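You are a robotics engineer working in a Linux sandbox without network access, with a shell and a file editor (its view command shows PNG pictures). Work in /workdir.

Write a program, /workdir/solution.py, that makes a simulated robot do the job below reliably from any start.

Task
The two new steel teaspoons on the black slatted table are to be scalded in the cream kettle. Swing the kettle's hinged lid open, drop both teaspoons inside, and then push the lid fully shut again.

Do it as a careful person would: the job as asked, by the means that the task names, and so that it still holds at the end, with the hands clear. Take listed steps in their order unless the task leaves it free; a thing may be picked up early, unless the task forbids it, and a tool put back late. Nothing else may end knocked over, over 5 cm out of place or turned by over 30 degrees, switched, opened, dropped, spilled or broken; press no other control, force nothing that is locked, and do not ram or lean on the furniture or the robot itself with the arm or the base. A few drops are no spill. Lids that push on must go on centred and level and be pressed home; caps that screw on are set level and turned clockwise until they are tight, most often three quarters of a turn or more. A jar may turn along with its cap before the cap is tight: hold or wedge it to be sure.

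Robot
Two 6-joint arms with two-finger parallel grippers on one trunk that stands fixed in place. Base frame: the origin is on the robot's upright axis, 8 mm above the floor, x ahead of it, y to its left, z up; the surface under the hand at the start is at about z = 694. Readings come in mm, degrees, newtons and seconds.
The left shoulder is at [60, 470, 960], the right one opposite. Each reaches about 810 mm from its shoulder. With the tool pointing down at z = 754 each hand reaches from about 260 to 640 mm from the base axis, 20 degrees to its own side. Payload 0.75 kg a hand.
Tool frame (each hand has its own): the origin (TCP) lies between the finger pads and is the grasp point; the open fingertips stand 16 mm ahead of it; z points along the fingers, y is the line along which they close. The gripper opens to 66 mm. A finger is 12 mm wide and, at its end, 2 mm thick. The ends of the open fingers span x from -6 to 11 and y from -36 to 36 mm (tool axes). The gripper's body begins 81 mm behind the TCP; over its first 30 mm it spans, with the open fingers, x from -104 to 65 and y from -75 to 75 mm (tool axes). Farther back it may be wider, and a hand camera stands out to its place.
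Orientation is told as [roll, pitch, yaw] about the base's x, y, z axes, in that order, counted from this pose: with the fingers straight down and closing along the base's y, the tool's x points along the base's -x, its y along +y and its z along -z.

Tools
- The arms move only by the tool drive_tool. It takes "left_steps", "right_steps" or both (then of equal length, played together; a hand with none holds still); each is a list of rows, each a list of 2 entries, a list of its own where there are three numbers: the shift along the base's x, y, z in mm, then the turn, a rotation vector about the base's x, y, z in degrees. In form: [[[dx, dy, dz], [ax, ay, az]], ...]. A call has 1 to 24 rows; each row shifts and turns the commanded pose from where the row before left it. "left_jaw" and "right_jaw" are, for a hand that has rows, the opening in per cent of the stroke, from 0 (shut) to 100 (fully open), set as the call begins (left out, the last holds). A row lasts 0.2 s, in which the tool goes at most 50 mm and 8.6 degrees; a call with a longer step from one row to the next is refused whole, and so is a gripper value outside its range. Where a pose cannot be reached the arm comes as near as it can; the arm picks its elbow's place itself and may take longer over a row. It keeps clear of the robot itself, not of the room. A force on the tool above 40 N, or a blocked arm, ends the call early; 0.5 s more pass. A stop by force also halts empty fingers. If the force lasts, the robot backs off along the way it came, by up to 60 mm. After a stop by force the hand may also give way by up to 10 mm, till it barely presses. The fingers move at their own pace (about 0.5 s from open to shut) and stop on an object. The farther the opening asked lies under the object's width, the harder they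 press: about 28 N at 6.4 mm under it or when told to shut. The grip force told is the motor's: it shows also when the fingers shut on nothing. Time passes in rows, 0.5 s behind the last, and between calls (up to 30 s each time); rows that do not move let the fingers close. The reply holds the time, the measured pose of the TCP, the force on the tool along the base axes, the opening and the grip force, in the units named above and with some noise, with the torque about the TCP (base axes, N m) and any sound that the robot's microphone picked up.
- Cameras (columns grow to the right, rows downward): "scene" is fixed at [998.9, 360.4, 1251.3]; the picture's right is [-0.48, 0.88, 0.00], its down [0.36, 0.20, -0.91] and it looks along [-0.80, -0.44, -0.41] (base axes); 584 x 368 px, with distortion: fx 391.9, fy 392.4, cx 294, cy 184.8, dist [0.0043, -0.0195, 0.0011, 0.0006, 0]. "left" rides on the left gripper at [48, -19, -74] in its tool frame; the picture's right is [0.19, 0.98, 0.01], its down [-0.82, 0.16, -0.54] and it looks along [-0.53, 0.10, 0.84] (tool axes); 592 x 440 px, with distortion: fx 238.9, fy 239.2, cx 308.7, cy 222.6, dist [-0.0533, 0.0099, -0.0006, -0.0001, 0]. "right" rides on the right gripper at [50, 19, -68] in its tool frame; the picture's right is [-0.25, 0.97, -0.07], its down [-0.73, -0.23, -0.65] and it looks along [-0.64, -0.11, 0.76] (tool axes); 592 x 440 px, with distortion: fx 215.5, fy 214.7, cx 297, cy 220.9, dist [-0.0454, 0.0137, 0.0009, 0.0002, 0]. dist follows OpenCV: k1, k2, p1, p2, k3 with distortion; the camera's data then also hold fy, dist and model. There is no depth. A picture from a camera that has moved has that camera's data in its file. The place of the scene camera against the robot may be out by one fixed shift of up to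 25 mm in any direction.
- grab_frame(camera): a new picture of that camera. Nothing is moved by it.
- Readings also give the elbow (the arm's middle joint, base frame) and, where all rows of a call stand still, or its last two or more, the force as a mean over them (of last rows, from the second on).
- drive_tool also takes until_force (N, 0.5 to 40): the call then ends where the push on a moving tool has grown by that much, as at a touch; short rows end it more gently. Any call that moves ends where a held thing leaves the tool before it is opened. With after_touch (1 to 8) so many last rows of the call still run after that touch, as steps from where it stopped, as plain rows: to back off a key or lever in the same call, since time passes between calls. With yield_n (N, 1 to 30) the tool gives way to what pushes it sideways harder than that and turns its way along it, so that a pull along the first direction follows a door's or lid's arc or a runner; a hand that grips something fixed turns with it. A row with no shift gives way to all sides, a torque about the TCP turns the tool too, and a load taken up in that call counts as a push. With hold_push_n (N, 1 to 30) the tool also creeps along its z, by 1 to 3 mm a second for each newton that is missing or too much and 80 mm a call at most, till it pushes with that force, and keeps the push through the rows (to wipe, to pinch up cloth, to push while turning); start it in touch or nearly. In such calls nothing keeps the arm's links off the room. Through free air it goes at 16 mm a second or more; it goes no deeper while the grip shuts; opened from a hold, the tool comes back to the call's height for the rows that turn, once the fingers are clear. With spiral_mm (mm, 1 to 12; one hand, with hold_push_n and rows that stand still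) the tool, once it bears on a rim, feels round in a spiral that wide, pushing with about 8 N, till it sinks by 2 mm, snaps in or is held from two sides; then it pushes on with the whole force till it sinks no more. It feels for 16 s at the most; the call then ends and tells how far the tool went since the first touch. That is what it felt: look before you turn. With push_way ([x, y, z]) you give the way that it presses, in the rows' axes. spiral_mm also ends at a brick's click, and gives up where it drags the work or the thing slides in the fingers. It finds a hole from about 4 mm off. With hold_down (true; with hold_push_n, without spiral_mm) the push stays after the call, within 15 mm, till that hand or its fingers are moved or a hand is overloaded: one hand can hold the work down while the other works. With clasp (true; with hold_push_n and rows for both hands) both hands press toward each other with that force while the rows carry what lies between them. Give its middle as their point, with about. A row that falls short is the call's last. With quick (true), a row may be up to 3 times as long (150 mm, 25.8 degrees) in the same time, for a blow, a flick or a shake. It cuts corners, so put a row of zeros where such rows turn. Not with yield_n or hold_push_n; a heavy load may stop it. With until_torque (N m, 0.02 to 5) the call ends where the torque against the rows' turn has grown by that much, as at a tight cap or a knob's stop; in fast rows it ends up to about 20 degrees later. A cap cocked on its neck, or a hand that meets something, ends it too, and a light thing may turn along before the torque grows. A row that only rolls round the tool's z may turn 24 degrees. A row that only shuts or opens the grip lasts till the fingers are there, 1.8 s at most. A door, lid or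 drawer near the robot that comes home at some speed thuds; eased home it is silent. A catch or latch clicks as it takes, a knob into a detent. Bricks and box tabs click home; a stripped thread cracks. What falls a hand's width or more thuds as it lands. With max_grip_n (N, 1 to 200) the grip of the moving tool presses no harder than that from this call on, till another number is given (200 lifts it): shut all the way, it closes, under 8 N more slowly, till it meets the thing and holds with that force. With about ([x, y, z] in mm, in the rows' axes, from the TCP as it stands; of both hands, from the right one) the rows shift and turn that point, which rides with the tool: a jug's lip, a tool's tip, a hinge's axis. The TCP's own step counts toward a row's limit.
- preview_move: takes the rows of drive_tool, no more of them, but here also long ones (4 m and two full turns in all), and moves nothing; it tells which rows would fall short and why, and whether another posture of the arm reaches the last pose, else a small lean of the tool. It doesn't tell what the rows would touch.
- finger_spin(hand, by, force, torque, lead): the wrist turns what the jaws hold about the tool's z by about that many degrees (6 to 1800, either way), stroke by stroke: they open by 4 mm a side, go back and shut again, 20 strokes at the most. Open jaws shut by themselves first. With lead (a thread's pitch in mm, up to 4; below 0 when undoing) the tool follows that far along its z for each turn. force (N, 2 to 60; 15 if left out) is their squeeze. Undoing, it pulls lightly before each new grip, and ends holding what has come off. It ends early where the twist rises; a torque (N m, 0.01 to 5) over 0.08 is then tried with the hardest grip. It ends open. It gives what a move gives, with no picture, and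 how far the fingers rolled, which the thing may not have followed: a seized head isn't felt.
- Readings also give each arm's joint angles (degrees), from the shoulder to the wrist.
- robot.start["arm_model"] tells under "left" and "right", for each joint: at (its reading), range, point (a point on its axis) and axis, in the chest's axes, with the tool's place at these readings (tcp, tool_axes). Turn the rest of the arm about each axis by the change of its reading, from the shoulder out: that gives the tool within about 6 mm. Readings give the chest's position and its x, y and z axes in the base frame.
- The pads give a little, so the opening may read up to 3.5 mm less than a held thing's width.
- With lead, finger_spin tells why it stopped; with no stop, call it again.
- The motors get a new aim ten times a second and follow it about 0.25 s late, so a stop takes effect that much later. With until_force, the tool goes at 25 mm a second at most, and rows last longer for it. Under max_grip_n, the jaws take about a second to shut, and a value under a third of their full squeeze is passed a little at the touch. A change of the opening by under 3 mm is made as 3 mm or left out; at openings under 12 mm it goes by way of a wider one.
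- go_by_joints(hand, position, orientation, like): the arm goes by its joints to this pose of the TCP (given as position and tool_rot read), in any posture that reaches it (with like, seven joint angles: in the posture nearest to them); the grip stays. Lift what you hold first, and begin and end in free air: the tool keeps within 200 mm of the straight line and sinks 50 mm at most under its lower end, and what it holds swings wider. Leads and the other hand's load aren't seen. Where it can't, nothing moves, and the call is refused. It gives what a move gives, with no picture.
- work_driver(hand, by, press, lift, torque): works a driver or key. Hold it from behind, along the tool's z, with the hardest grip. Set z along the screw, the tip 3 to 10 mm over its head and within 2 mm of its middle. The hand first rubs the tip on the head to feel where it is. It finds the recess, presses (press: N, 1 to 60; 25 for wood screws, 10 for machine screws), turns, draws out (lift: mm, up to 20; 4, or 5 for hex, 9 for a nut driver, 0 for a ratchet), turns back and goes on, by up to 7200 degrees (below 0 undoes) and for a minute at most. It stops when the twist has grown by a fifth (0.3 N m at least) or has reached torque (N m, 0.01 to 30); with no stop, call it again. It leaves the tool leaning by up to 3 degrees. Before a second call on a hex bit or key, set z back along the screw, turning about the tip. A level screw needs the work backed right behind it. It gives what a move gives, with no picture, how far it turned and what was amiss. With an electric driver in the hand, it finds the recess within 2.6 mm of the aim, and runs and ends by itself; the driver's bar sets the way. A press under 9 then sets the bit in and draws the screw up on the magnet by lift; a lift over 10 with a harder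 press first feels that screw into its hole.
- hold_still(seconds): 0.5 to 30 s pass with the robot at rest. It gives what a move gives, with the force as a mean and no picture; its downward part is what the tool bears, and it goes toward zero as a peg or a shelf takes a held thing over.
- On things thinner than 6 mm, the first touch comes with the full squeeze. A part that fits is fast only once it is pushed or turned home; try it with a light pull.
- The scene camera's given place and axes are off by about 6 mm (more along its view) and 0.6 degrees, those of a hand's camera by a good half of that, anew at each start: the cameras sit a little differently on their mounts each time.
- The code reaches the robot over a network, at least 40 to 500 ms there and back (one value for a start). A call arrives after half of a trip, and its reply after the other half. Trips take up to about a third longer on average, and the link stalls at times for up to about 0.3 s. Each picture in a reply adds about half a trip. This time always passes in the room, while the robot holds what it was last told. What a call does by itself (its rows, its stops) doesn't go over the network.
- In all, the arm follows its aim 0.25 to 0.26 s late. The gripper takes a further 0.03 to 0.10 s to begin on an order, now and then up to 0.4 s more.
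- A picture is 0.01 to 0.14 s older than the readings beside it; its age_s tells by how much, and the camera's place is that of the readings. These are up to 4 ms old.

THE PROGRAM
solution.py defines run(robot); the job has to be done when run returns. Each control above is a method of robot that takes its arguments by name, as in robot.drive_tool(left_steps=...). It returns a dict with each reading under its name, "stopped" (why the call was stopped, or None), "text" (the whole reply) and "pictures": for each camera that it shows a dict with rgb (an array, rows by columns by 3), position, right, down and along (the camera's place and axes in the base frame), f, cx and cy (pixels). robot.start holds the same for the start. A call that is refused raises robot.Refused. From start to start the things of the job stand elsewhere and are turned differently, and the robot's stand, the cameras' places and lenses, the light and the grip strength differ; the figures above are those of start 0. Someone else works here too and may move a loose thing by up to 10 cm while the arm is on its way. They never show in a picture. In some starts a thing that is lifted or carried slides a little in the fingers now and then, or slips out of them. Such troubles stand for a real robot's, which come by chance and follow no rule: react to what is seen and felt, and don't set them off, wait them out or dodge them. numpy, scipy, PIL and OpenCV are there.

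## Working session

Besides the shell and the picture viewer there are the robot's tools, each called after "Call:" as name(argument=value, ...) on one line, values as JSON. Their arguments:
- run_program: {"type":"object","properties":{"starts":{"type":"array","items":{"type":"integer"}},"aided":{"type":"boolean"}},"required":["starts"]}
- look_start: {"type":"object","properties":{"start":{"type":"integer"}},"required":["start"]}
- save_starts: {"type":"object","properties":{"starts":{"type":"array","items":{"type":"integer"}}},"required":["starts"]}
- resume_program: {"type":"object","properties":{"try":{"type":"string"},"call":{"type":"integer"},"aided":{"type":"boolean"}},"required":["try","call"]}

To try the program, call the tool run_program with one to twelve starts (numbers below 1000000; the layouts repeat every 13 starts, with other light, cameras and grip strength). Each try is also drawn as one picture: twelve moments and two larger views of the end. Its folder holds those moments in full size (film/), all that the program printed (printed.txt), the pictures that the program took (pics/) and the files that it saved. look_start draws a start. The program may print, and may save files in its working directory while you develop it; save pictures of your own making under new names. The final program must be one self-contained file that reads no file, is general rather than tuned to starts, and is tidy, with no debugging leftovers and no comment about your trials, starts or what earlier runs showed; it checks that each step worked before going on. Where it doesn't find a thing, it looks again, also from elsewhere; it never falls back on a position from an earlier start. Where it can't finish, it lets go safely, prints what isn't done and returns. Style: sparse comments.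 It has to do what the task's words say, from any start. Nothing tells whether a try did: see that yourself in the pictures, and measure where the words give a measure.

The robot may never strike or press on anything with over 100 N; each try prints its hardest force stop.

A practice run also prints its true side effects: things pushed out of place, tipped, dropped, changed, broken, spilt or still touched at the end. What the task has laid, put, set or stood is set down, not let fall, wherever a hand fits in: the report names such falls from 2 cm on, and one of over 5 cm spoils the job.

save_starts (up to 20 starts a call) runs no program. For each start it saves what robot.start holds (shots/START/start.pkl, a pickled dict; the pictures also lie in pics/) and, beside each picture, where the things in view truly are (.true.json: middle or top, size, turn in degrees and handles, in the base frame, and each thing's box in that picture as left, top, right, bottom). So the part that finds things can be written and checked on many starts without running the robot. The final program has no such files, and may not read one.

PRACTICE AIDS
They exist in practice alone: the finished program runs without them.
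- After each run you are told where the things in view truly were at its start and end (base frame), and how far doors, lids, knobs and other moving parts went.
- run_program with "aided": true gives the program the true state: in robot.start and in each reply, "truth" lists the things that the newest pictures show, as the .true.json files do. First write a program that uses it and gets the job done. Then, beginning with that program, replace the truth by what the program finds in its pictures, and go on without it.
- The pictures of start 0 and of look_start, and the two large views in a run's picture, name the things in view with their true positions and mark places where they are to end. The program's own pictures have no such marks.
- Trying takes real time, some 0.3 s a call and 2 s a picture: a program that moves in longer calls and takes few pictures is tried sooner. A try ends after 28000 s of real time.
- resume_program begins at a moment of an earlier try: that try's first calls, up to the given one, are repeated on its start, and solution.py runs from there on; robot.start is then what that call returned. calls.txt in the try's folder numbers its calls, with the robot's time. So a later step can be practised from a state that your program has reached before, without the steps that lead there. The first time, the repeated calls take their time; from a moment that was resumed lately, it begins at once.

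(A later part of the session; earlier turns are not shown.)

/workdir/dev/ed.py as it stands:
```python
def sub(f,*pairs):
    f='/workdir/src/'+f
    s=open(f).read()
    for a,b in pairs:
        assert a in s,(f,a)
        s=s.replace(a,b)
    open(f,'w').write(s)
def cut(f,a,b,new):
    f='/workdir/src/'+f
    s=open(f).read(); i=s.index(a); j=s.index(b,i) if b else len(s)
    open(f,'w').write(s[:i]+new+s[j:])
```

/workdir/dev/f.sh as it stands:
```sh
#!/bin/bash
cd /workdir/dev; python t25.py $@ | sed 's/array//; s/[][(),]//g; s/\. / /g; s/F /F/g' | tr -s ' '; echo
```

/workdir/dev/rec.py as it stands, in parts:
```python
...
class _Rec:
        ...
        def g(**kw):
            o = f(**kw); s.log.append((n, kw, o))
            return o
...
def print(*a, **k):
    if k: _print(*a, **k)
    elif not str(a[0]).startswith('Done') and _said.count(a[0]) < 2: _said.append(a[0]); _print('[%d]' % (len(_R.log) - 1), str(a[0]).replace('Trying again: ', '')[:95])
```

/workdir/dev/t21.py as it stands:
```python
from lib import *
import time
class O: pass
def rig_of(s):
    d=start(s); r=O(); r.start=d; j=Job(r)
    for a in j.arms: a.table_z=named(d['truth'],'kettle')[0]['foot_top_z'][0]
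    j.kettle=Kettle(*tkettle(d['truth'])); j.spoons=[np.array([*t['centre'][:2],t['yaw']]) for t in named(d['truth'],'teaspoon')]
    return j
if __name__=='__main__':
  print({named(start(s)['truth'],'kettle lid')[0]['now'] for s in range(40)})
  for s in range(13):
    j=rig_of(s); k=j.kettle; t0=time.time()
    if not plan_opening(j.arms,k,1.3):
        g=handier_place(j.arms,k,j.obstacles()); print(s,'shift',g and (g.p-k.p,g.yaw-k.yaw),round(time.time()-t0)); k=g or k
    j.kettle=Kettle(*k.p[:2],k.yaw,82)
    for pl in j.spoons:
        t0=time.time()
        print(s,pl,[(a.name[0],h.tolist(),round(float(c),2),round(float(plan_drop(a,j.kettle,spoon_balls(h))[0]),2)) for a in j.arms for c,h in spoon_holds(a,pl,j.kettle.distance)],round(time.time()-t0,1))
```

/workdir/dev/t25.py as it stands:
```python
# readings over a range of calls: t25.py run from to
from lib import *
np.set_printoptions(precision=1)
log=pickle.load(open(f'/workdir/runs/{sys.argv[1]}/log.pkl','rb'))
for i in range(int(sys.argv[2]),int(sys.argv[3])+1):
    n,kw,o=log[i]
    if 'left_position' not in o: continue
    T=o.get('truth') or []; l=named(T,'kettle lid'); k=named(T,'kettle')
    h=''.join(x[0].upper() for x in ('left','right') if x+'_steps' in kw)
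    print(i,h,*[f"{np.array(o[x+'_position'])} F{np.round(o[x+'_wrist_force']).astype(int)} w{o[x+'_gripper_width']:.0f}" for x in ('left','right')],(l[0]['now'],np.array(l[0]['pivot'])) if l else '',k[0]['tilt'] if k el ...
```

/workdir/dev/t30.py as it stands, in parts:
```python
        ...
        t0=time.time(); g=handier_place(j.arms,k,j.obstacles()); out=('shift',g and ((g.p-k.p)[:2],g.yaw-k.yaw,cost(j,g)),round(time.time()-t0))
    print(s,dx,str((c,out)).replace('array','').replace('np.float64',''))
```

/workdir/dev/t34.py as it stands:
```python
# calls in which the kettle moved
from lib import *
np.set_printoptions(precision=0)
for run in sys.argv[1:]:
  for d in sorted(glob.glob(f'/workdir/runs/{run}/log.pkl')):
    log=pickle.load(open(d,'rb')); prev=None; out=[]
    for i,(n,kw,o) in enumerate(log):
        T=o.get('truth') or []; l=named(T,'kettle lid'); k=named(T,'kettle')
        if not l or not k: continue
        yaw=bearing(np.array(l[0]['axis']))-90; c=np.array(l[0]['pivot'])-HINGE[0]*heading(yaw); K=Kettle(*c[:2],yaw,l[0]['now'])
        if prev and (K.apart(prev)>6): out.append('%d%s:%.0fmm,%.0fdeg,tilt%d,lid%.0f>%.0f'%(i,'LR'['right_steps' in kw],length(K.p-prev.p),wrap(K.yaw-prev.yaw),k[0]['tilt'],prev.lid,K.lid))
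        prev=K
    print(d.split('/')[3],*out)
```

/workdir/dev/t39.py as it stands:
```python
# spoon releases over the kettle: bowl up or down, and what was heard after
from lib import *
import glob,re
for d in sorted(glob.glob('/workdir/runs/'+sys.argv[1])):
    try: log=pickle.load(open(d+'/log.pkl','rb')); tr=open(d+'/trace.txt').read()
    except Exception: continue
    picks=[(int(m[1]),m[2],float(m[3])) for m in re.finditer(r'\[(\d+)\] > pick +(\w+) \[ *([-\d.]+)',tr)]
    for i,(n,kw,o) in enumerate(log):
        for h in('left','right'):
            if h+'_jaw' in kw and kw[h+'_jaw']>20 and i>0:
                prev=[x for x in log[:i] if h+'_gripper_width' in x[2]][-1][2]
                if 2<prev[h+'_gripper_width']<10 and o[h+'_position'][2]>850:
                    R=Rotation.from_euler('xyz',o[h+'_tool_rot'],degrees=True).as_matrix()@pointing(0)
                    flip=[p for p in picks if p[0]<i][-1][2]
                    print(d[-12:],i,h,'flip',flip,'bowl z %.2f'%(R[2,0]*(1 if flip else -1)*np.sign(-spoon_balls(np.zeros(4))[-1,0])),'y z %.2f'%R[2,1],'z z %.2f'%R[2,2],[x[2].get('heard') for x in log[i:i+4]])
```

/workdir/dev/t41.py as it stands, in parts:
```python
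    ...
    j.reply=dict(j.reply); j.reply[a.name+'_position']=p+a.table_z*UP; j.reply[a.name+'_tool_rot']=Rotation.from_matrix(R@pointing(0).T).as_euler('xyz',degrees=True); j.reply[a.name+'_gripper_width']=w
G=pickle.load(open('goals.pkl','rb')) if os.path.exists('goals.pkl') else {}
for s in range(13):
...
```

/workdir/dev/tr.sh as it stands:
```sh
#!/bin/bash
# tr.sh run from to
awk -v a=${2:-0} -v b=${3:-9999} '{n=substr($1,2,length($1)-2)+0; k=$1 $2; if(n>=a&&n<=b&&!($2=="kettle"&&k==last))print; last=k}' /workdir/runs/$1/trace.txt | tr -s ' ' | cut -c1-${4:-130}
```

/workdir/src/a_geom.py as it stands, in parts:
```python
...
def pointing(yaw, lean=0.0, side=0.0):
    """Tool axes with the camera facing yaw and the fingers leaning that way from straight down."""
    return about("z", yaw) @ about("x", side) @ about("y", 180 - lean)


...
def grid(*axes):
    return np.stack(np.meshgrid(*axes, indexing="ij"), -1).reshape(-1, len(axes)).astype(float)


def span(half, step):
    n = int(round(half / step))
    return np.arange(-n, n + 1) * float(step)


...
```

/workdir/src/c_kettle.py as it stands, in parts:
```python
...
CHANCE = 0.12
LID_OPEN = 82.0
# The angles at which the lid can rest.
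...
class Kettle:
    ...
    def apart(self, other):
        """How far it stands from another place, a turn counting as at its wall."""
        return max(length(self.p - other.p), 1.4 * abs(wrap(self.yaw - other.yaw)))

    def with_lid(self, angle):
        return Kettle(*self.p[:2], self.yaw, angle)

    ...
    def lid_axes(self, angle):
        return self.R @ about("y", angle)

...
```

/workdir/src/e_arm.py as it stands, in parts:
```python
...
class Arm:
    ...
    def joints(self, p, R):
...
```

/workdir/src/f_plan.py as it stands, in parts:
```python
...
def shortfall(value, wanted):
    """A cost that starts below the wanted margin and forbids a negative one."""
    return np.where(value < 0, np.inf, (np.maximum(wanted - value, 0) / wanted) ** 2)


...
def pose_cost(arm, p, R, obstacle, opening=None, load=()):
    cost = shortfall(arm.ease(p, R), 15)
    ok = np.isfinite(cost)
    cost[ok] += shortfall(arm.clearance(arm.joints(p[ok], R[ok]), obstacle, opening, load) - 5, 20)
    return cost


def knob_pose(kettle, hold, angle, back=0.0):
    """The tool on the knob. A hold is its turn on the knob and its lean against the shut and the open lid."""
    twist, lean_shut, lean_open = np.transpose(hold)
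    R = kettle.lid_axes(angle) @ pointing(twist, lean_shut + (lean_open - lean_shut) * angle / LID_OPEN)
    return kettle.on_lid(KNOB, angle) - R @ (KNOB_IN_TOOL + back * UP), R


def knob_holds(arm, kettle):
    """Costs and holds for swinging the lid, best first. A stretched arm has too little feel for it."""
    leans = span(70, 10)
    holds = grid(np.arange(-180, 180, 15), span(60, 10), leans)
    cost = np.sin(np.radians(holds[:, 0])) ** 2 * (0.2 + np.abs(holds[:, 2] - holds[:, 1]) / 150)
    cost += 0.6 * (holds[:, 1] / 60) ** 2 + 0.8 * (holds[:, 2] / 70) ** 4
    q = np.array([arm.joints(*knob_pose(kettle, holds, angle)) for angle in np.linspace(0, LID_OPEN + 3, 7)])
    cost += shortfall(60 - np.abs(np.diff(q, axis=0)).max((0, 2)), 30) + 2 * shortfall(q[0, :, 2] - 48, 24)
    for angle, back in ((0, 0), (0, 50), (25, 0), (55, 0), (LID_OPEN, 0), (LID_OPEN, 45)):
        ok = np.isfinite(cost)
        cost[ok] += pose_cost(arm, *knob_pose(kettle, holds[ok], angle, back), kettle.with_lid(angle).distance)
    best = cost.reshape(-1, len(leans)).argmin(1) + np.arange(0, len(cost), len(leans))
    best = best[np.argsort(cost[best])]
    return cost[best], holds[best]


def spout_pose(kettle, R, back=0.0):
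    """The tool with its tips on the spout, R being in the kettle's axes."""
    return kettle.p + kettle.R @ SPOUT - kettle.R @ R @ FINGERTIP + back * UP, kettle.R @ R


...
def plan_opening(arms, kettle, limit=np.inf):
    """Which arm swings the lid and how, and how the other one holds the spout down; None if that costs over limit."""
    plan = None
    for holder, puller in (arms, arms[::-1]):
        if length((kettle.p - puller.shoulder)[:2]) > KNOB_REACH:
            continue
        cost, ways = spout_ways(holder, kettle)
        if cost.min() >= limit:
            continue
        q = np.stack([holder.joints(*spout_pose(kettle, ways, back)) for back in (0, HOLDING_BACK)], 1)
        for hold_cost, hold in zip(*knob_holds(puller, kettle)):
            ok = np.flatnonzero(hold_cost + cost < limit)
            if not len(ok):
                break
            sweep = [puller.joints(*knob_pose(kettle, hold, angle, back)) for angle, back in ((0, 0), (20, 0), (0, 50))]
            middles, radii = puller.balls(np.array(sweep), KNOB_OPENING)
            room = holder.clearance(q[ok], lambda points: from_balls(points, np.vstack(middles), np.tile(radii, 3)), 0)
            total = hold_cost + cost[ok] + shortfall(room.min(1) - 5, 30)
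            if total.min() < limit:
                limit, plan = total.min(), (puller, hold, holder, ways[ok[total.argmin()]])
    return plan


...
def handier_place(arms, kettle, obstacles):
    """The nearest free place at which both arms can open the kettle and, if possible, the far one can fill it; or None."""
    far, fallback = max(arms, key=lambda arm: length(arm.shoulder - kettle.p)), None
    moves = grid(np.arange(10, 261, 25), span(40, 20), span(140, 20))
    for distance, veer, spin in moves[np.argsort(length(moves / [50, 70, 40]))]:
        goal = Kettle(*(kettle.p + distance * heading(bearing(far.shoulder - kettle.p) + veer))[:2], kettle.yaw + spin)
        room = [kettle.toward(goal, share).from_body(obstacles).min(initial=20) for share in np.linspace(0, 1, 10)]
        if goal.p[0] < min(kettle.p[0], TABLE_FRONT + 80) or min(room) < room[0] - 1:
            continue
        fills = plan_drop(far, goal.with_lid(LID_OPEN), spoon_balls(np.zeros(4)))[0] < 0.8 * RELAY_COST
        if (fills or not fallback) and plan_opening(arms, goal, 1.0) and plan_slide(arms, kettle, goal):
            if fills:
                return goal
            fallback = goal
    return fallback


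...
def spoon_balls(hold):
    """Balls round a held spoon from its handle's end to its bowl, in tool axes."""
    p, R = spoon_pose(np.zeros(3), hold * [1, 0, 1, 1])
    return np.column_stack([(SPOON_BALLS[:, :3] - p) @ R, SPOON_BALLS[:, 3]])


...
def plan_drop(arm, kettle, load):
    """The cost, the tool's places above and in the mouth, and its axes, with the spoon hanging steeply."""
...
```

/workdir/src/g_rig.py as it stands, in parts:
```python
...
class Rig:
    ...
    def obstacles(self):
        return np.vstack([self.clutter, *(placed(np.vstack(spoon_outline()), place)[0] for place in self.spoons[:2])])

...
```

Call:
run_program(starts=[1,3,5,6,7,8,9,12], aided=true)

```text
start 1: the program ran to its end; ended at 357 s after 190 calls; force stops 0; side effects: none; picture: runs/018_start1/film.png
truly, at the start (base frame, mm): kettle lid middle [367.0, -168.0, 904.0], turned to -0.0 degrees (shut 0.0, open 82.0); teaspoon middle [359.0, 71.0, 712.0], turned -68.0 degrees; kettle middle [391.0, -154.0, 803.0], turned 32.0 degrees; teaspoon middle [365.0, 280.0, 712.0], turned -1.0 degrees; kettle switch middle [462.0, -223.0, 727.0], turned to -0.0 degrees (shut 0.0, open 14.0)
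truly, at the end (base frame, mm): kettle lid middle [361.0, -166.0, 904.0], turned to -0.0 degrees (shut 0.0, open 82.0); teaspoon middle [366.0, -183.0, 727.0], turned -157.0 degrees; kettle middle [386.0, -152.0, 803.0], turned 30.0 degrees; paper cup middle [494.0, -580.0, 761.0], turned -51.0 degrees
truly, parts that move: kettle lid turns from 0 (shut) to 82 (open) degrees: -0 at the start, -0 to 82 on the way, -0 at the end; kettle switch turns from 0 (shut) to 14 (open) degrees: -0 at the start, -0 to -0 on the way, 0 at the end

start 3: the program ran to its end; ended at 310 s after 148 calls; force stops 0; side effects: none; picture: runs/018_start3/film.png
truly, at the start (base frame, mm): kettle lid middle [485.0, -35.0, 904.0], turned to -0.0 degrees (shut 0.0, open 82.0); teaspoon middle [382.0, 187.0, 712.0], turned -56.0 degrees; kettle middle [478.0, -62.0, 803.0], turned -104.0 degrees; teaspoon middle [306.0, 234.0, 712.0], turned -86.0 degrees; paper cup middle [571.0, -572.0, 761.0], turned -92.0 degrees; kettle switch middle [378.0, -62.0, 727.0], turned to -0.0 degrees (shut 0.0, open 14.0)
truly, at the end (base frame, mm): kettle lid middle [483.0, -42.0, 904.0], turned to -0.0 degrees (shut 0.0, open 82.0); kettle middle [474.0, -69.0, 803.0], turned -109.0 degrees; teaspoon middle [477.0, -38.0, 729.0], turned 96.0 degrees
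truly, parts that move: kettle lid turns from 0 (shut) to 82 (open) degrees: -0 at the start, -0 to 82 on the way, -0 at the end; kettle switch turns from 0 (shut) to 14 (open) degrees: -0 at the start, -0 to -0 on the way, 0 at the end

start 5: the program ran to its end; ended at 298 s after 162 calls; force stops 0; side effects: none; picture: runs/018_start5/film.png
truly, at the start (base frame, mm): kettle lid middle [488.0, -12.0, 904.0], turned to -0.0 degrees (shut 0.0, open 82.0); teaspoon middle [318.0, 114.0, 712.0], turned -79.0 degrees; kettle middle [488.0, -40.0, 803.0], turned -90.0 degrees; teaspoon middle [382.0, 246.0, 712.0], turned -74.0 degrees; paper cup middle [488.0, -570.0, 761.0], turned -87.0 degrees; kettle switch middle [391.0, -64.0, 727.0], turned to -0.0 degrees (shut 0.0, open 14.0)
truly, at the end (base frame, mm): kettle lid middle [487.0, -17.0, 904.0], turned to -0.0 degrees (shut 0.0, open 82.0); kettle middle [486.0, -45.0, 803.0], turned -90.0 degrees; teaspoon middle [485.0, -11.0, 729.0], turned 66.0 degrees; paper cup middle [488.0, -570.0, 761.0], turned -87.0 degrees
truly, parts that move: kettle lid turns from 0 (shut) to 82 (open) degrees: -0 at the start, -0 to 81.9 on the way, -0 at the end; kettle switch turns from 0 (shut) to 14 (open) degrees: -0 at the start, -0 to -0 on the way, 0 at the end
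[92] stopped in row 7 (left hand): the held thing left the tool

start 6: the program ran to its end; ended at 551 s after 318 calls; force stops 0; side effects: none; picture: runs/018_start6/film.png
truly, at the start (base frame, mm): kettle lid middle [437.0, -203.0, 910.0], turned to -0.0 degrees (shut 0.0, open 82.0); teaspoon middle [435.0, -49.0, 718.0], turned -26.0 degrees; kettle middle [465.0, -210.0, 809.0], turned -13.0 degrees; teaspoon middle [437.0, 118.0, 718.0], turned -42.0 degrees; kettle switch middle [465.0, -310.0, 733.0], turned to -0.0 degrees (shut 0.0, open 14.0)
truly, at the end (base frame, mm): kettle lid middle [433.0, -201.0, 910.0], turned to -0.0 degrees (shut 0.0, open 82.0); kettle middle [460.0, -209.0, 809.0], turned -16.0 degrees; teaspoon middle [423.0, -216.0, 733.0], turned -24.0 degrees; paper cup middle [446.0, -738.0, 767.0], turned -118.0 degrees
truly, parts that move: kettle lid turns from 0 (shut) to 82 (open) degrees: -0 at the start, -0 to 82 on the way, -0 at the end; kettle switch turns from 0 (shut) to 14 (open) degrees: -0 at the start, -0 to -0 on the way, 0 at the end
[96] the lid did not stay open
[150] the lid did not stay open
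[275] the lid has not clicked home

start 7: the program ran to its end; ended at 308 s after 155 calls; force stops 0; side effects: none; picture: runs/018_start7/film.png
truly, at the start (base frame, mm): kettle lid middle [401.0, -64.0, 897.0], turned to -0.0 degrees (shut 0.0, open 82.0); teaspoon middle [297.0, 100.0, 705.0], turned -11.0 degrees; kettle middle [375.0, -54.0, 796.0], turned 160.0 degrees; teaspoon middle [419.0, 200.0, 705.0], turned -106.0 degrees; kettle switch middle [385.0, 45.0, 720.0], turned to -0.0 degrees (shut 0.0, open 14.0)
truly, at the end (base frame, mm): kettle lid middle [395.0, -57.0, 897.0], turned to -0.0 degrees (shut 0.0, open 82.0); kettle middle [369.0, -46.0, 796.0], turned 160.0 degrees; teaspoon middle [413.0, -27.0, 779.0], turned 61.0 degrees; paper cup middle [379.0, -671.0, 755.0], turned -67.0 degrees
truly, parts that move: kettle lid turns from 0 (shut) to 82 (open) degrees: -0 at the start, -0 to 82 on the way, -0 at the end; kettle switch turns from 0 (shut) to 14 (open) degrees: -0 at the start, -0 to -0 on the way, 0 at the end
[130] the fingers missed the knob

start 8: the program ran to its end; ended at 271 s after 142 calls; force stops 0; side effects: none; picture: runs/018_start8/film.png
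truly, at the start (base frame, mm): kettle lid middle [544.0, -94.0, 905.0], turned to -0.0 degrees (shut 0.0, open 82.0); teaspoon middle [391.0, 62.0, 714.0], turned -35.0 degrees; kettle middle [530.0, -118.0, 804.0], turned -118.0 degrees; teaspoon middle [431.0, 274.0, 714.0], turned 73.0 degrees; paper cup middle [490.0, -551.0, 763.0], turned -88.0 degrees; kettle switch middle [434.0, -94.0, 728.0], turned to -0.0 degrees (shut 0.0, open 14.0)
truly, at the end (base frame, mm): kettle lid middle [535.0, -124.0, 905.0], turned to -0.0 degrees (shut 0.0, open 82.0); kettle middle [519.0, -147.0, 804.0], turned -124.0 degrees; teaspoon middle [537.0, -121.0, 731.0], turned 84.0 degrees; paper cup middle [490.0, -551.0, 763.0], turned -88.0 degrees
truly, parts that move: kettle lid turns from 0 (shut) to 82 (open) degrees: -0 at the start, -0 to 82 on the way, -0 at the end; kettle switch turns from 0 (shut) to 14 (open) degrees: -0 at the start, -0 to -0 on the way, 0 at the end

start 9: the program ran to its end; ended at 374 s after 161 calls; force stops 0; side effects: none; picture: runs/018_start9/film.png
truly, at the start (base frame, mm): kettle lid middle [354.0, -170.0, 902.0], turned to -0.0 degrees (shut 0.0, open 82.0); teaspoon middle [399.0, 3.0, 711.0], turned 18.0 degrees; kettle middle [380.0, -179.0, 802.0], turned -18.0 degrees; teaspoon middle [376.0, 108.0, 711.0], turned -37.0 degrees; kettle switch middle [374.0, -278.0, 726.0], turned to -0.0 degrees (shut 0.0, open 14.0)
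truly, at the end (base frame, mm): kettle lid middle [431.0, -181.0, 902.0], turned to -0.0 degrees (shut 0.0, open 82.0); teaspoon middle [449.0, -178.0, 777.0], turned -168.0 degrees; kettle middle [457.0, -192.0, 802.0], turned -22.0 degrees; teaspoon middle [430.0, -183.0, 726.0], turned -97.0 degrees; paper cup middle [408.0, -679.0, 760.0], turned -45.0 degrees
truly, parts that move: kettle lid turns from 0 (shut) to 82 (open) degrees: -0 at the start, -0 to 82 on the way, -0 at the end; kettle switch turns from 0 (shut) to 14 (open) degrees: -0 at the start, -0 to -0 on the way, 0 at the end

start 12: the program ran to its end; ended at 279 s after 142 calls; force stops 0; side effects: none; picture: runs/018_start12/film.png
truly, at the start (base frame, mm): kettle lid middle [409.0, -189.0, 903.0], turned to -0.0 degrees (shut 0.0, open 82.0); teaspoon middle [392.0, 54.0, 712.0], turned -32.0 degrees; kettle middle [409.0, -217.0, 802.0], turned -89.0 degrees; teaspoon middle [353.0, 176.0, 712.0], turned 26.0 degrees; kettle switch middle [313.0, -242.0, 726.0], turned to -0.0 degrees (shut 0.0, open 14.0); paper cup middle [375.0, -591.0, 761.0], turned -105.0 degrees; burnt milk pan middle [605.0, -540.0, 754.0], turned -43.0 degrees
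truly, at the end (base frame, mm): kettle lid middle [413.0, -185.0, 903.0], turned to -0.0 degrees (shut 0.0, open 82.0); kettle middle [415.0, -213.0, 802.0], turned -84.0 degrees; teaspoon middle [425.0, -179.0, 726.0], turned -73.0 degrees; paper cup middle [375.0, -591.0, 761.0], turned -105.0 degrees
truly, parts that move: kettle lid turns from 0 (shut) to 82 (open) degrees: -0 at the start, -0 to 81.9 on the way, -0 at the end; kettle switch turns from 0 (shut) to 14 (open) degrees: -0 at the start, -0 to -0 on the way, 0 at the end
```

```bash
cd /workdir/dev; python t39.py '018*' | cut -c3-100; python t34.py '018*'; ./tr.sh 018_start6 45 97 150; ./f.sh 018_start6 72 95
```

```text
018_start1 110 left flip 0.0 bowl z -0.98 y z -0.01 z z -0.20 ['thud', None, None, None]
018_start1 138 left flip 0.0 bowl z -0.98 y z -0.03 z z -0.20 ['thud', None, None, None]
18_start12 90 left flip 0.0 bowl z -0.98 y z -0.02 z z -0.20 ['thud', None, None, None]
18_start12 114 left flip 0.0 bowl z 0.98 y z 0.01 z z -0.19 ['thud', None, None, None]
018_start3 99 left flip 0.0 bowl z -0.98 y z 0.03 z z -0.19 ['thud', None, None, None]
018_start3 122 left flip 0.0 bowl z -0.98 y z 0.03 z z -0.19 ['thud', None, None, None]
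018_start5 79 left flip 0.0 bowl z -1.00 y z -0.01 z z -0.03 ['thud', None, None, None]
018_start5 116 left flip 0.0 bowl z -1.00 y z 0.00 z z -0.03 ['thud', None, None, None]
018_start6 242 left flip 0.0 bowl z 0.98 y z -0.01 z z -0.21 ['thud', None, None, None]
018_start7 86 left flip 0.0 bowl z 0.99 y z 0.03 z z -0.16 ['thud', None, None, None]
018_start7 113 left flip 0.0 bowl z 1.00 y z 0.03 z z 0.01 ['thud', None, None, None]
018_start8 91 left flip 180.0 bowl z -0.96 y z -0.22 z z -0.16 ['thud', None, None, None]
018_start8 116 left flip 180.0 bowl z -0.98 y z 0.04 z z -0.19 ['thud', None, None, None]
018_start9 100 left flip 0.0 bowl z 0.99 y z -0.01 z z -0.15 ['thud', None, None, None]
018_start9 127 right flip 180.0 bowl z -0.94 y z 0.02 z z -0.33 ['thud', None, None, None]
018_start1 30R:12mm,-38deg,tilt0,lid-0>-0 186R:6mm,37deg,tilt0,lid-0>-0
018_start12
018_start3 75R:7mm,-5deg,tilt0,lid66>82
018_start5 53R:6mm,2deg,tilt1,lid19>36 140R:22mm,-7deg,tilt0,lid0>-0 158R:20mm,4deg,tilt0,lid-0>-0
018_start6 31R:7mm,-1deg,tilt0,lid-0>-0 91R:17mm,-10deg,tilt2,lid41>48 92R:30mm,-14deg,tilt7,lid48>46 93R:30mm,-2deg,tilt0,lid46>3 145R:12mm,-7deg,tilt2,lid39>49 146R:18mm,-7deg,tilt4,lid49>55 147R:20mm,-3deg,tilt0,lid55>3 195R:12mm,7deg,tilt2,lid43>52 262R:7mm,1deg,tilt2,lid32>17 314R:44mm,36deg,tilt0,lid-0>-0
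018_start7
018_start8 64R:10mm,0deg,tilt0,lid64>81 133R:11mm,1deg,tilt3,lid54>12 134R:10mm,1deg,tilt0,lid12>2 139R:26mm,-7deg,tilt0,lid-0>-0
018_start9 80L:75mm,-1deg,tilt0,lid82>82
[45] settle left off [ 0.4 0.3 -5.3] F [ 2.1 -5.3 -7.6] w 0.0
[46] kettle scene (0.14 [ 429.2 -207.2 -13.2 2. ] 0.00) err [ 0.9 -3.7] 0.6 true lid -0.0
[47] kettle left (0.11 [ 434.7 -201.2 -15. 4. ] 0.00) err [6.4 2.3] -1.1 true lid -0.0
[52] settle left off [-0.5 -1.3 2.5] F [-7.7 22. 8.8] w 0.0
[55] press left True F [-6.9 18. 18.9] strained -9 tip [ 370.7 -186.3 198.7]
[55] > reach_knob right [ 30. -10. 60.]
[58] kettle scene (0.16 [ 429. -207.9 -13.2 1.8] 0.00) err [ 0.7 -2.8] 0.1 true lid -0.0
[59] kettle right (0.11 [ 428.2 -207.9 -13.8 0. ] 0.00) err [-0. -2.8] -0.4 true lid -0.0
[61] settle right off [-0.6 -0.3 -2. ] F [ 4. 1.3 -6.1] w 44.7
[62] kettle scene (0.18 [ 427.5 -209.7 -12.8 1. ] 0.00) err [-0.8 -4.6] 0.6 true lid -0.0
[63] kettle right (0.12 [ 427.5 -208.2 -14.2 0.2] 0.00) err [-0.8 -3.1] -0.9 true lid -0.0
[68] settle right off [-0.1 0.2 -1.7] F [-10.6 -8.3 -1.6] w 44.7
[69] pinch 21.4
[82] unlatch F [ 8.4 0.8 -10.7]
[82] > swing right [ 30. -10. 60.] 5 18
[88] > swing right [ 30. -10. 60.] 18 84.00
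[96] kettle scene (0.04 [ 428. -198.4 -19. -4.5] 0.00) err [-24.6 -18. ] 20.7 true lid 2.9
[96] > stand_back 
[96] > open_lid 
[97] kettle scene (0.23 [ 451.2 -184.2 -42.5 3. ] 0.00) err [-1.3 -3.8] -2.8 true lid 2.9
72 R 359.8 -175.3 916.5 F-7 17 19 w0 417.7 -202.8 937.7 F-2 -2 -3 w21 0.0 487 -219 910 0 
73 R 359.8 -175.3 916.5 F-6 17 19 w0 417.7 -202.8 937.7 F3 0 -4 w21 0.0 487 -219 910 0 
74 R 359.8 -175.3 916.5 F-6 16 18 w0 417.6 -202.8 937.7 F4 3 -4 w21 0.0 487 -219 910 0 
75 R 359.8 -175.3 916.5 F-7 18 20 w0 417.6 -202.8 937.7 F-5 -4 -9 w21 0.0 487 -219 910 0 
76 R 359.8 -175.3 916.5 F-7 17 19 w0 417.6 -202.8 937.7 F-4 -5 -11 w21 0.0 487 -219 910 0 
77 R 359.8 -175.4 916.5 F-7 17 20 w0 417.6 -202.9 937.9 F-13 -10 -20 w21 0.2 487 -219 910 0 
78 L 359.7 -175.4 916.6 F-3 6 23 w0 417.6 -202.9 938 F-13 -10 -21 w21 0.2 487 -219 910 0 
79 R 359.9 -175.4 916.6 F-2 5 22 w0 418 -202.9 939.6 F-5 -6 -12 w21 1.4 487 -219 910 0 
80 R 360 -175.4 916.5 F-3 6 23 w0 418.8 -202.8 941.9 F13 5 -7 w21 3.3 487 -219 910 0 
81 R 359.9 -175.4 916.6 F-4 7 22 w0 418.8 -202.8 942 F 4 -1 -13 w21 3.4 487 -219 910 0 
82 R 359.9 -175.4 916.5 F-2 6 22 w0 419.8 -203 944.1 F 8 1 -11 w21 5.2 487 -218 910 0 
83 R 360 -175.4 916.5 F-2 5 22 w0 421.3 -203.4 947.3 F 1 -4 -11 w21 7.8 488 -218 910 0 
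84 R 360.1 -175.4 916.5 F-3 8 22 w0 427.8 -205 959.4 F-1 -1 -12 w21 16.8 488 -218 910 0 
85 L 360.1 -175.4 916.5 F 4 -12 5 w0 427.9 -205 959.6 F 2 0 -11 w21 17.0 488 -218 910 0 
86 L 358.4 -167.9 926.7 F0 3 -8 w0 426.9 -203 961.1 F3 0 -8 w21 18.4 485 -218 910 0 
87 L 530.3 276.5 1120.2 F16 -12 7 w0 426.9 -203 961.2 F3 2 -8 w21 18.4 485 -218 910 0 
88 L 329.3 537.8 1158 F12 -1 10 w0 426.9 -203 961.2 F3 1 -8 w21 18.4 485 -218 910 0 
89 R 329.3 537.8 1158 F12 -1 11 w0 426.9 -203 961.2 F2 0 -7 w21 18.4 485 -218 910 0 
90 R 329.3 537.8 1158 F10 -2 9 w0 448.4 -212.1 984.7 F-20 -7 -8 w21 41.4 484 -220 910 0 
91 R 329.3 537.8 1158 F12 -1 10 w0 473.8 -219.8 991.4 F-23 -6 -7 w22 47.6 498 -228 910 2 
92 R 329.3 537.8 1158 F11 -1 10 w0 506.7 -227.4 993.4 F-24 -4 -1 w21 46.3 521 -239 910 7 
93 R 329.3 537.8 1158 F11 -2 10 w0 508.1 -229.7 991.5 F-15 -3 -1 w46 2.9 499 -219 910 0 
94 R 329.3 537.8 1158 F11 -2 9 w0 522.4 -254 1029.4 F-26 -4 -8 w46 2.9 499 -219 910 0 
95 R 329.3 537.8 1158 F11 -2 9 w0 331.7 -536.7 1139.4 F13 2 9 w46 2.9 499 -219 910 0 
```

```bash
cd /workdir/dev; grep -h "> swing" ../runs/018*/trace.txt | grep -v " 5 18" | tr -s ' ' | paste -sd'|' ; ./tr.sh 018_start8 128 142; ./f.sh 018_start8 131 140; ./tr.sh 018_start5 130 142;  ./f.sh 018_start5 136 143; ./tr.sh 018_start7 117 150;./tr.sh 018_start6 246 300
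```

```text
[81] > swing right [ 30. -10. 50.] 18 84.00|[154] > swing right [30. 10. 50.] 82.00 4|[63] > swing right [ 0. -10. 0.] 18 84.00|[128] > swing right [0. 0. 0.] 82.00 4|[71] > swing right [ 0. -40. 10.] 18 84.00|[134] > swing right [ 0. -40. 10.] 82.00 4|[51] > swing right [-30. -40. -10.] 18 84.00|[131] > swing right [-15. -40. -10.] 82.00 4|[88] > swing right [ 30. -10. 60.] 18 84.00|[142] > swing right [30. 0. 40.] 18 84.00|[192] > swing right [-30. -10. -20.] 18 84.00|[258] > swing right [-150. -10. -20.] 82.00 4|[56] > swing left [-15. -40. 0.] 18 84.00|[60] > swing right [ 0. -40. 10.] 18 84.00|[130] > swing right [ 0. -40. 10.] 82.00 4|[64] > swing right [ 30. -10. 40.] 18 84.00|[146] > swing right [60. 20. 40.] 82.00 4
[129] settle right off [0.2 0.7 0.3] F [-6.1 -2.5 3.8] w 45.2
[130] pinch 22.6
[130] > swing right [ 0. -40. 10.] 82.00 4
[137] press right True F [-5.2 -3.8 12.3] strained -3 tip [551.1 -74.2 218.2]
[141] kettle scene (0.15 [ 538.8 -102.8 -120.8 5.2] 0.00) err [ 3.4 18.9] 2.8 true lid -0.0
[141] > stand_back 
[142] kettle scene (0.17 [ 538. -106.5 -121.8 3.5] 0.00) err [ 2.6 15.2] 1.8 true lid -0.0
[142] > put_kettle_back 
[142] > stand_back 
131 R 329.9 539 1166 F13 -1 8 w46 502.4 -162.5 969.3 F2 0 5 w23 81.4 523 -155 905 0 
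132 R 329.9 539 1166 F14 -1 9 w46 522.5 -132.9 969 F-11 -8 5 w23 53.6 523 -155 905 0 
133 R 329.9 539 1166 F13 -1 9 w46 532.9 -102.2 941.2 F-15 -9 0 w23 12.3 514 -160 906 3 
134 R 329.9 539 1166 F13 0 9 w46 546.9 -90.4 926.6 F-14 -12 5 w23 1.9 523 -154 905 0 
135 R 329.9 539 1166 F13 0 10 w46 543 -85.2 925.1 F-15 -10 4 w45 2.0 523 -154 905 0 
136 R 329.9 539 1166 F13 -1 8 w46 544 -86.4 922.7 F-16 -10 6 w45 -0.0 523 -154 905 0 click 
137 R 329.9 539 1166 F13 -1 9 w46 544.7 -85.6 922.6 F-5 -4 12 w45 -0.0 523 -154 905 0 
138 R 329.9 539 1166 F13 -1 9 w46 544.4 -85.5 922.8 F-8 -6 7 w45 -0.0 523 -154 905 0 
139 R 329.9 539 1166 F12 -1 8 w46 527.2 -115.7 924.8 F18 12 0 w45 -0.0 502 -172 905 0 
140 R 329.9 539 1166 F13 0 8 w46 330.4 -543.7 1116.6 F14 -1 7 w45 -0.0 502 -172 905 0 

[130] settle right off [-0. 0.9 0.8] F [4.1 1.3 4.2] w 45.4
[131] pinch 21.6
[131] > swing right [-15. -40. -10.] 82.00 4
[138] press right True F [-9. -6.9 6.6] strained -3 tip [486.7 6.5 214.8]
[142] kettle scene (0.15 [480.5 -26.2 -93.8 3. ] 0.00) err [0.7 7.5] 0.8 true lid -0.0
[142] > stand_back 
136 R 329.8 539.5 1144.2 F10 0 6 w45 484.2 -6.9 934.6 F-3 -1 7 w44 2.5 485 -72 904 0 
137 R 329.8 539.5 1144.2 F11 0 6 w45 484.1 -6.3 933.9 F-17 -12 2 w44 2.1 485 -72 904 0 
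138 R 329.8 539.5 1144.2 F10 1 6 w45 484 -6.2 931.1 F-9 -7 7 w44 0.3 485 -72 904 0 click 
139 R 329.8 539.5 1144.2 F10 -1 6 w45 484 -6.2 931.2 F-16 -11 1 w44 0.2 485 -72 904 0 
140 R 329.8 539.5 1144.2 F10 0 6 w45 479.7 -39.9 933 F18 15 -3 w44 -0.0 475 -94 904 0 
141 R 329.8 539.5 1144.2 F11 1 6 w45 333.5 -543.8 1140.7 F12 -1 8 w44 -0.0 475 -94 904 0 

[117] kettle scene (0.11 [383. -53. 155.5 -9. ] 0.00) err [-13.8 3.5] -4.6 true lid 82.0
[117] > reach_knob right [-150. 20. 20.]
[121] kettle scene (0.25 [389.5 -53.5 160.2 -3. ] 79.00) err [-7.3 3. ] 0.1 true lid 82.0
[122] kettle right (0.05 [388.8 -53.5 159.8 2.5] 79.00) err [-8. 3.] -0.4 true lid 82.0
[125] settle right off [ 0.7 0.3 -0.6] F [ 1.3 14.8 -7.6] w 44.9
[126] kettle scene (0.25 [389. -53.5 160.2 -3.2] 79.00) err [-7.8 3. ] 0.1 true lid 82.0
[127] kettle right (0.01 [392.2 -56. 160.8 3.8] 79.00) err [-4.5 0.5] 0.6 true lid 82.0
[129] settle right off [0.4 0.1 1.2] F [ 0.7 8.1 -6.6] w 44.9
[130] > stand_back 
[134] > shut_lid 
[135] kettle scene (0.17 [394. -52.8 161.5 -0.5] 0.00) err [-2.8 3.8] 1.4 true lid 2.9
[135] > reach_knob right [ 30. -20. -10.]
[138] kettle scene (0.18 [395.8 -52.8 162.5 0. ] 0.00) err [-1. 3.8] 2.4 true lid 2.9
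[139] kettle right (0.17 [397.2 -48. 160. 0.8] 0.00) err [0.5 8.5] -0.1 true lid 2.9
[141] settle right off [ 0.4 0.5 -0. ] F [10.5 17.9 0.9] w 44.5
[142] kettle scene (0.17 [397.2 -52.2 162.5 0.5] 0.00) err [0.5 4.3] 2.4 true lid 2.9
[143] kettle right (0.14 [395.5 -47.5 160.2 1. ] 0.00) err [-1.3 9. ] 0.1 true lid 2.9
[145] settle right off [ 0. 0.1 -0.2] F [ -9.6 -14.3 -2.2] w 44.5
[149] press right True F [ -7.1 -11.9 6.1] strained -9 tip [412.7 -51.7 205.6]
[246] kettle scene (0.23 [ 460.7 -178.9 -51.5 -1. ] 0.00) err [-3.4 -6.5] 2.1 true lid 81.9
[246] > reach_knob right [-150. -10. -20.]
[249] kettle scene (0.34 [ 463.2 -178.2 -53. 1.2] 82.00) err [-0.9 -5.8] 0.6 true lid 81.9
[250] kettle right (0.08 [ 465.2 -172.7 -52.5 13.8] 82.00) err [ 1.1 -0.3] 1.1 true lid 81.9
[252] settle right off [-1.2 1.2 1. ] F [26.7 1.6 -0.7] w 45.6
[253] kettle scene (0.34 [ 464. -177.4 -53. 1.8] 82.00) err [-0.2 -5. ] 0.6 true lid 81.9
[254] kettle right (0.12 [ 469.2 -180.2 -52. 2.2] 82.00) err [ 5.1 -7.8] 1.6 true lid 81.9
[257] settle right off [-1.4 -0.1 -0.2] F [11.1 2.2 2.3] w 45.6
[258] pinch 21.1
[258] > swing right [-150. -10. -20.] 82.00 4
[269] press right False F [-2.7 -3.4 2.9] strained -15 tip [ 459.3 -168.6 196.5]
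[275] kettle scene (0.22 [ 463.7 -175.7 -53.5 3.2] 0.00) err [-0.4 -3.5] -1.2 true lid 2.9
[275] > stand_back 
[275] > shut_lid 
[276] kettle scene (0.23 [ 463.5 -175.7 -54.2 3.2] 0.00) err [-0.6 -3.5] -1.9 true lid 2.9
[276] > reach_knob right [-150. -10. -20.]
[279] kettle scene (0.24 [ 463.7 -175.7 -55. 3.8] 0.00) err [-0.4 -3.5] -2.7 true lid 2.9
[280] kettle right (0.16 [ 462. -176.2 -52.5 2.5] 0.00) err [-2.1 -4. ] -0.2 true lid 2.9
[283] settle right off [0.3 0.2 0.1] F [17.2 14.1 0.9] w 45.2
[284] kettle scene (0.23 [ 463.2 -175.9 -54.2 3.2] 0.00) err [-0.9 -3.7] -1.9 true lid 2.9
[285] kettle right (0.14 [ 462.5 -175.4 -52.2 1.8] 0.00) err [-1.6 -3.2] 0.1 true lid 2.9
[288] settle right off [0.7 0.3 0.1] F [-14.9 -13.9 -3.2] w 45.2
[295] press right True F [ 8.9 7.3 18.7] strained -18 tip [ 453.2 -167.2 202.9]
```

```bash
cd /workdir/dev; cat > e.py <<'E'
from ed import *
cut('f_plan.py','def knob_holds(','def spout_pose(','''def knob_holds(arm, kettle, top):
    """Costs and holds for swinging the lid between shut and that angle, best first.

    A knob that has to turn in the fingers drags the kettle along, and a stretched arm has little feel.
    """
    changes = span(50, 10)
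    twist, lean, change = grid(np.arange(-180, 180, 15), span(60, 10), changes).T
    holds = np.stack([twist, lean, change], 1)
    cost = (change / 40) ** 2 + np.sin(np.radians(twist)) ** 2 * (top / 400 + np.abs(change) / 50)
    cost += 0.6 * (lean / 60) ** 2 + 0.6 * ((lean + change) / 70) ** 4
    q = np.array([arm.joints(*knob_pose(kettle, holds, angle)) for angle in np.linspace(0, top + 3, 7)])
    cost += shortfall(60 - np.abs(np.diff(q, axis=0)).max((0, 2)), 30) + 2 * shortfall(q[0, :, 2] - 48, 24)
    for angle, back in [(0, 50), (top, 45)] + [(angle, 0) for angle in np.linspace(0, top, int(top / 30) + 2)]:
        ok = np.isfinite(cost)
        cost[ok] += pose_cost(arm, *knob_pose(kettle, holds[ok], angle, back), kettle.with_lid(angle).distance)
    best = cost.reshape(-1, len(changes)).argmin(1) + np.arange(0, len(cost), len(changes))
    best = best[np.argsort(cost[best])]
    return cost[best], holds[best]


def plan_swing(arms, kettle, top=LID_OPEN):
    """The cost, the arm and its hold."""
    options = [(costs[0], arm, holds[0]) for arm in arms for costs, holds in [knob_holds(arm, kettle, top)]]
    return min(options, key=lambda option: option[0])


''')
sub('f_plan.py',
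('''A hold is its turn on the knob and its lean against the shut and the open lid."""
    twist, lean_shut, lean_open = np.transpose(hold)
    R = kettle.lid_axes(angle) @ pointing(twist, lean_shut + (lean_open - lean_shut) * angle / LID_OPEN)''',
'''A hold is its turn on the knob, its lean against the lid, and how that changes as the lid opens."""
    twist, lean, change = np.transpose(hold)
    R = kettle.lid_axes(angle) @ pointing(twist, lean + change * angle / LID_OPEN)'''),
("zip(*knob_holds(puller, kettle))","zip(*knob_holds(puller, kettle, LID_AJAR))"),
("((0, 0), (20, 0), (0, 50))","((0, 0), (LID_AJAR, 0), (0, 50))"),
("Which arm swings the lid and how,","Which arm pulls the lid off its catch and how,"))
sub('c_kettle.py',("LID_OPEN = 82.0","LID_AJAR, LID_OPEN = 12.0, 82.0"))
E
python e.py; cat > t42.py <<'E'
from t21 import *
np.set_printoptions(precision=0)
def cost(j,k):
    for l in (.4,.6,.8,1,1.4,2,3,5):
        p=plan_opening(j.arms,k,l)
        if p: return l,p[0].name[0],p[1]
    return None
def sw(j,k):
    c,a,h=plan_swing(j.arms,k); return round(c,2),a.name[0],h
G=pickle.load(open('goals.pkl','rb'))
for dx in (0,60):
  for s in range(13):
    j=rig_of(s); k=j.kettle; k=Kettle(k.p[0]+dx,k.p[1],k.yaw); g=Kettle(*G[s,dx])
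    print(s,dx,str((cost(j,k),sw(j,k),)+(('old goal',(g.p-k.p)[:2],round(g.yaw-k.yaw),cost(j,g),sw(j,g)) if g.apart(k)>1 else ())).replace('array','').replace('np.float64',''))
E
python t42.py | tr -s ' '
```

```text
0 0 ((3, 'l', ([ 30., -60., 10.])), ((0.36), 'r', ([-75., 30., 0.])), 'old goal', ([-20., 29.]), -40, (1.4, 'l', ([-165., 50., -10.])), ((1.9), 'l', ([ 15., -50., 40.])))
1 0 ((0.8, 'r', ([-60., -20., 0.])), ((2.02), 'l', ([-75., 60., 0.])), 'old goal', ([-4., 9.]), -40, (0.4, 'r', ([ 30., -10., 0.])), ((0.67), 'r', ([75., 40., 0.])))
2 0 (None, ((0.78), 'r', ([ 90., -50., 0.])), 'old goal', ([-43., 73.]), -100, (0.4, 'r', ([-15., -10., 0.])), ((0.62), 'r', ([-90., -40., 0.])))
3 0 ((0.6, 'r', ([-15., -30., 0.])), ((0.96), 'r', ([-15., -30., 30.])))
4 0 (None, ((0.37), 'r', ([-75., 30., 0.])), 'old goal', ([-44., 73.]), -120, (0.4, 'r', ([-30., -10., 0.])), ((0.78), 'r', ([90., 50., 0.])))
5 0 ((0.6, 'r', ([-30., -40., 0.])), ((0.97), 'r', ([-15., -40., 30.])))
6 0 ((0.4, 'r', ([-15., -10., 0.])), ((0.84), 'r', ([75., 50., 0.])))
7 0 ((0.6, 'l', ([-15., -40., 0.])), ((0.1), 'r', ([ 30., -10., 0.])))
8 0 ((0.6, 'r', ([-180., 40., 0.])), ((1.58), 'r', ([ 0., -30., 40.])))
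9 0 ((0.4, 'r', ([ 30., -10., 0.])), ((0.4), 'r', ([30., 30., 10.])))
10 0 (None, ((0.96), 'r', ([ 90., -50., 0.])), 'old goal', ([-55., 95.]), 0, (1, 'l', ([-165., 50., -10.])), ((1.75), 'r', ([ 90., -60., -10.])))
11 0 (None, ((0.02), 'r', ([-180., -10., 0.])), 'old goal', ([-27., 54.]), 40, (0.4, 'r', ([ 15., -20., 0.])), ((0.37), 'r', ([105., -30., 0.])))
12 0 ((0.4, 'r', ([-30., -10., 0.])), ((0.0), 'r', ([0., 0., 0.])))
0 60 (None, ((0.48), 'r', ([-60., 40., 0.])), 'old goal', ([-37., 47.]), -40, (1.4, 'l', ([ 30., -50., 10.])), ((1.92), 'l', ([ 30., -50., 40.])))
1 60 ((2, 'r', ([-75., -40., 0.])), ((3.3), 'r', ([30., 60., 30.])), 'old goal', ([-33., 12.]), -40, (0.4, 'r', ([-30., -20., 0.])), ((0.78), 'r', ([-90., -50., 0.])))
2 60 (None, ((1.13), 'r', ([ 90., -60., 0.])), 'old goal', ([-109., 80.]), -100, (0.4, 'r', ([-15., -10., 0.])), ((0.59), 'r', ([-90., -40., 0.])))
3 60 ((0.8, 'r', ([165., 50., -10.])), ((1.81), 'r', ([-15., -40., 40.])))
4 60 (None, ((0.55), 'r', ([-90., 40., 0.])), 'old goal', ([-110., 79.]), -120, (0.4, 'r', ([-30., -10., 0.])), ((0.62), 'r', ([-90., -40., 0.])))
5 60 ((0.8, 'r', ([-30., -50., 0.])), ((1.77), 'r', ([-30., -50., 40.])))
6 60 ((1.4, 'r', ([-60., -30., 0.])), ((1.65), 'r', ([-90., -60., 0.])), 'old goal', ([-5., 8.]), -40, (0.4, 'r', ([-30., -10., 0.])), ((0.25), 'r', ([60., 20., 0.])))
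7 60 ((1.4, 'l', ([165., 50., -10.])), ((0.2), 'r', ([ 45., -20., 0.])))
8 60 (None, ((2.3), 'r', ([-15., -40., 40.])), 'old goal', ([-7., 7.]), 20, (1, 'r', ([-30., -50., 0.])), ((1.66), 'r', ([-30., -40., 30.])))
9 60 ((0.4, 'r', ([-15., -20., 0.])), ((0.64), 'r', ([-90., -40., 0.])))
10 60 (None, ((1.14), 'r', ([ 90., -60., 0.])), 'old goal', ([-75., 112.]), 0, (1.4, 'l', ([-165., 50., -10.])), ((1.89), 'l', ([ 30., -50., 40.])))
11 60 (None, ((0.07), 'r', ([-180., 0., -10.])), 'old goal', ([-30., 52.]), 60, (0.6, 'r', ([ 0., -10., 0.])), ((0.04), 'r', ([-180., 0., 0.])))
12 60 ((0.4, 'r', ([ 0., -10., 0.])), ((0.02), 'r', ([-180., 10., 0.])))
```

```bash
cd /workdir/dev; cat > e.py <<'E'
from ed import *
sub('f_plan.py',
("zip(*knob_holds(puller, kettle, LID_AJAR))","zip(*knob_holds(puller, kettle, LID_OPEN))"),
("Which arm pulls the lid off its catch and how,","Which arm swings the lid and how,"),
("plan_opening(arms, goal, 1.0)","plan_opening(arms, goal, 1.3)"))
sub('c_kettle.py',("LID_AJAR, LID_OPEN = 12.0","LID_AJAR, LID_OPEN = 18.0"))
E
python e.py; cat > t42.py <<'E'
from t21 import *
np.set_printoptions(precision=0)
def cost(j,k):
    for l in (.4,.6,.8,1,1.3,1.6,2,3,5):
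        p=plan_opening(j.arms,k,l)
        if p: return l,p[0].name[0],p[1]
    return None
dx=int(sys.argv[1])
for s in range(13):
    j=rig_of(s); k=j.kettle; k=Kettle(k.p[0]+dx,k.p[1],k.yaw); c=cost(j,k); out=''
    if not c or c[0]>1.6:
        t0=time.time(); g=handier_place(j.arms,k,j.obstacles()); out=('shift',g and ((g.p-k.p)[:2],round(g.yaw-k.yaw),cost(j,g),round(plan_drop(j.arms[0],g.with_lid(82),spoon_balls(np.zeros(4)))[0],1)),round(time.time()-t0))
    print(s,dx,str((c,out)).replace('array','').replace('np.float64',''))
E
(python t42.py 0 > o1.txt & python t42.py 60 > o2.txt; wait); cat o1.txt o2.txt | tr -s ' '
```

```text
0 0 (None, ('shift', (([-15., 58.]), -40, (1.3, 'l', ([ 30., -40., 30.])), (0.9)), 9))
1 0 ((3, 'l', ([ 75., -50., 0.])), ('shift', (([-3., 35.]), 0, (1.3, 'l', ([ 75., -50., 0.])), (0.1)), 2))
2 0 (None, ('shift', (([-43., 73.]), -100, (1.3, 'r', ([-75., -50., 0.])), (0.8)), 8))
3 0 ((1.3, 'r', ([-15., -30., 30.])), '')
4 0 (None, ('shift', (([-44., 73.]), -120, (1.3, 'r', ([-75., -50., 0.])), (0.4)), 17))
5 0 ((1.3, 'r', ([-15., -40., 30.])), '')
6 0 ((1.6, 'r', ([-75., -60., 0.])), '')
7 0 ((1.6, 'l', ([165., 40., -30.])), '')
8 0 ((2, 'r', ([ 0., -30., 40.])), ('shift', (([-7., 8.]), 20, (1, 'r', ([-15., -40., 30.])), (0.1)), 1))
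9 0 ((1, 'r', ([-75., -50., 0.])), '')
10 0 (None, ('shift', (([-55., 95.]), -40, (1.3, 'l', ([ 60., -50., 10.])), (0.1)), 16))
11 0 (None, ('shift', (([-4., 9.]), 60, (1.3, 'r', ([ 30., -20., 0.])), (0.8)), 3))
12 0 ((0.4, 'r', ([-15., -10., 0.])), '')
0 60 (None, ('shift', (([-52., 67.]), -60, (1.3, 'l', ([ 45., -40., 10.])), (0.1)), 17))
1 60 (None, ('shift', (([-30., 52.]), 0, (1.3, 'l', ([ 75., -50., 0.])), (0.1)), 6))
2 60 (None, ('shift', (([-109., 80.]), -100, (1.3, 'r', ([-75., -50., 0.])), (0.6)), 11))
3 60 ((2, 'r', ([-15., -40., 40.])), ('shift', (([-7., 7.]), 20, (1.3, 'r', ([-30., -40., 20.])), (0.1)), 1))
4 60 (None, ('shift', (([-89., 64.]), -120, (1.3, 'r', ([-75., -50., 0.])), (0.5)), 15))
5 60 ((2, 'r', ([-30., -50., 40.])), ('shift', (([-7., 7.]), 20, (1.3, 'r', ([-45., -50., 20.])), (0.1)), 1))
6 60 ((3, 'r', ([-75., -60., -10.])), ('shift', (([-5., 8.]), -20, (1.3, 'r', ([-75., -50., 0.])), (1.0)), 1))
7 60 ((3, 'l', ([-15., -50., 50.])), ('shift', (([-29., 19.]), 20, (1.3, 'l', ([-30., -40., 20.])), (0.3)), 3))
8 60 (None, ('shift', (([-7., 7.]), 40, (1.3, 'r', ([-45., -50., 20.])), (0.4)), 2))
9 60 ((1, 'r', ([-75., -50., 0.])), '')
10 60 (None, ('shift', (([-69., 50.]), -100, (1.3, 'r', ([-75., -50., 0.])), (0.1)), 21))
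11 60 (None, ('shift', (([-30., 52.]), 60, (0.6, 'r', ([ 0., -10., 10.])), (0.4)), 3))
12 60 ((0.4, 'r', ([-15., -10., 0.])), '')
```

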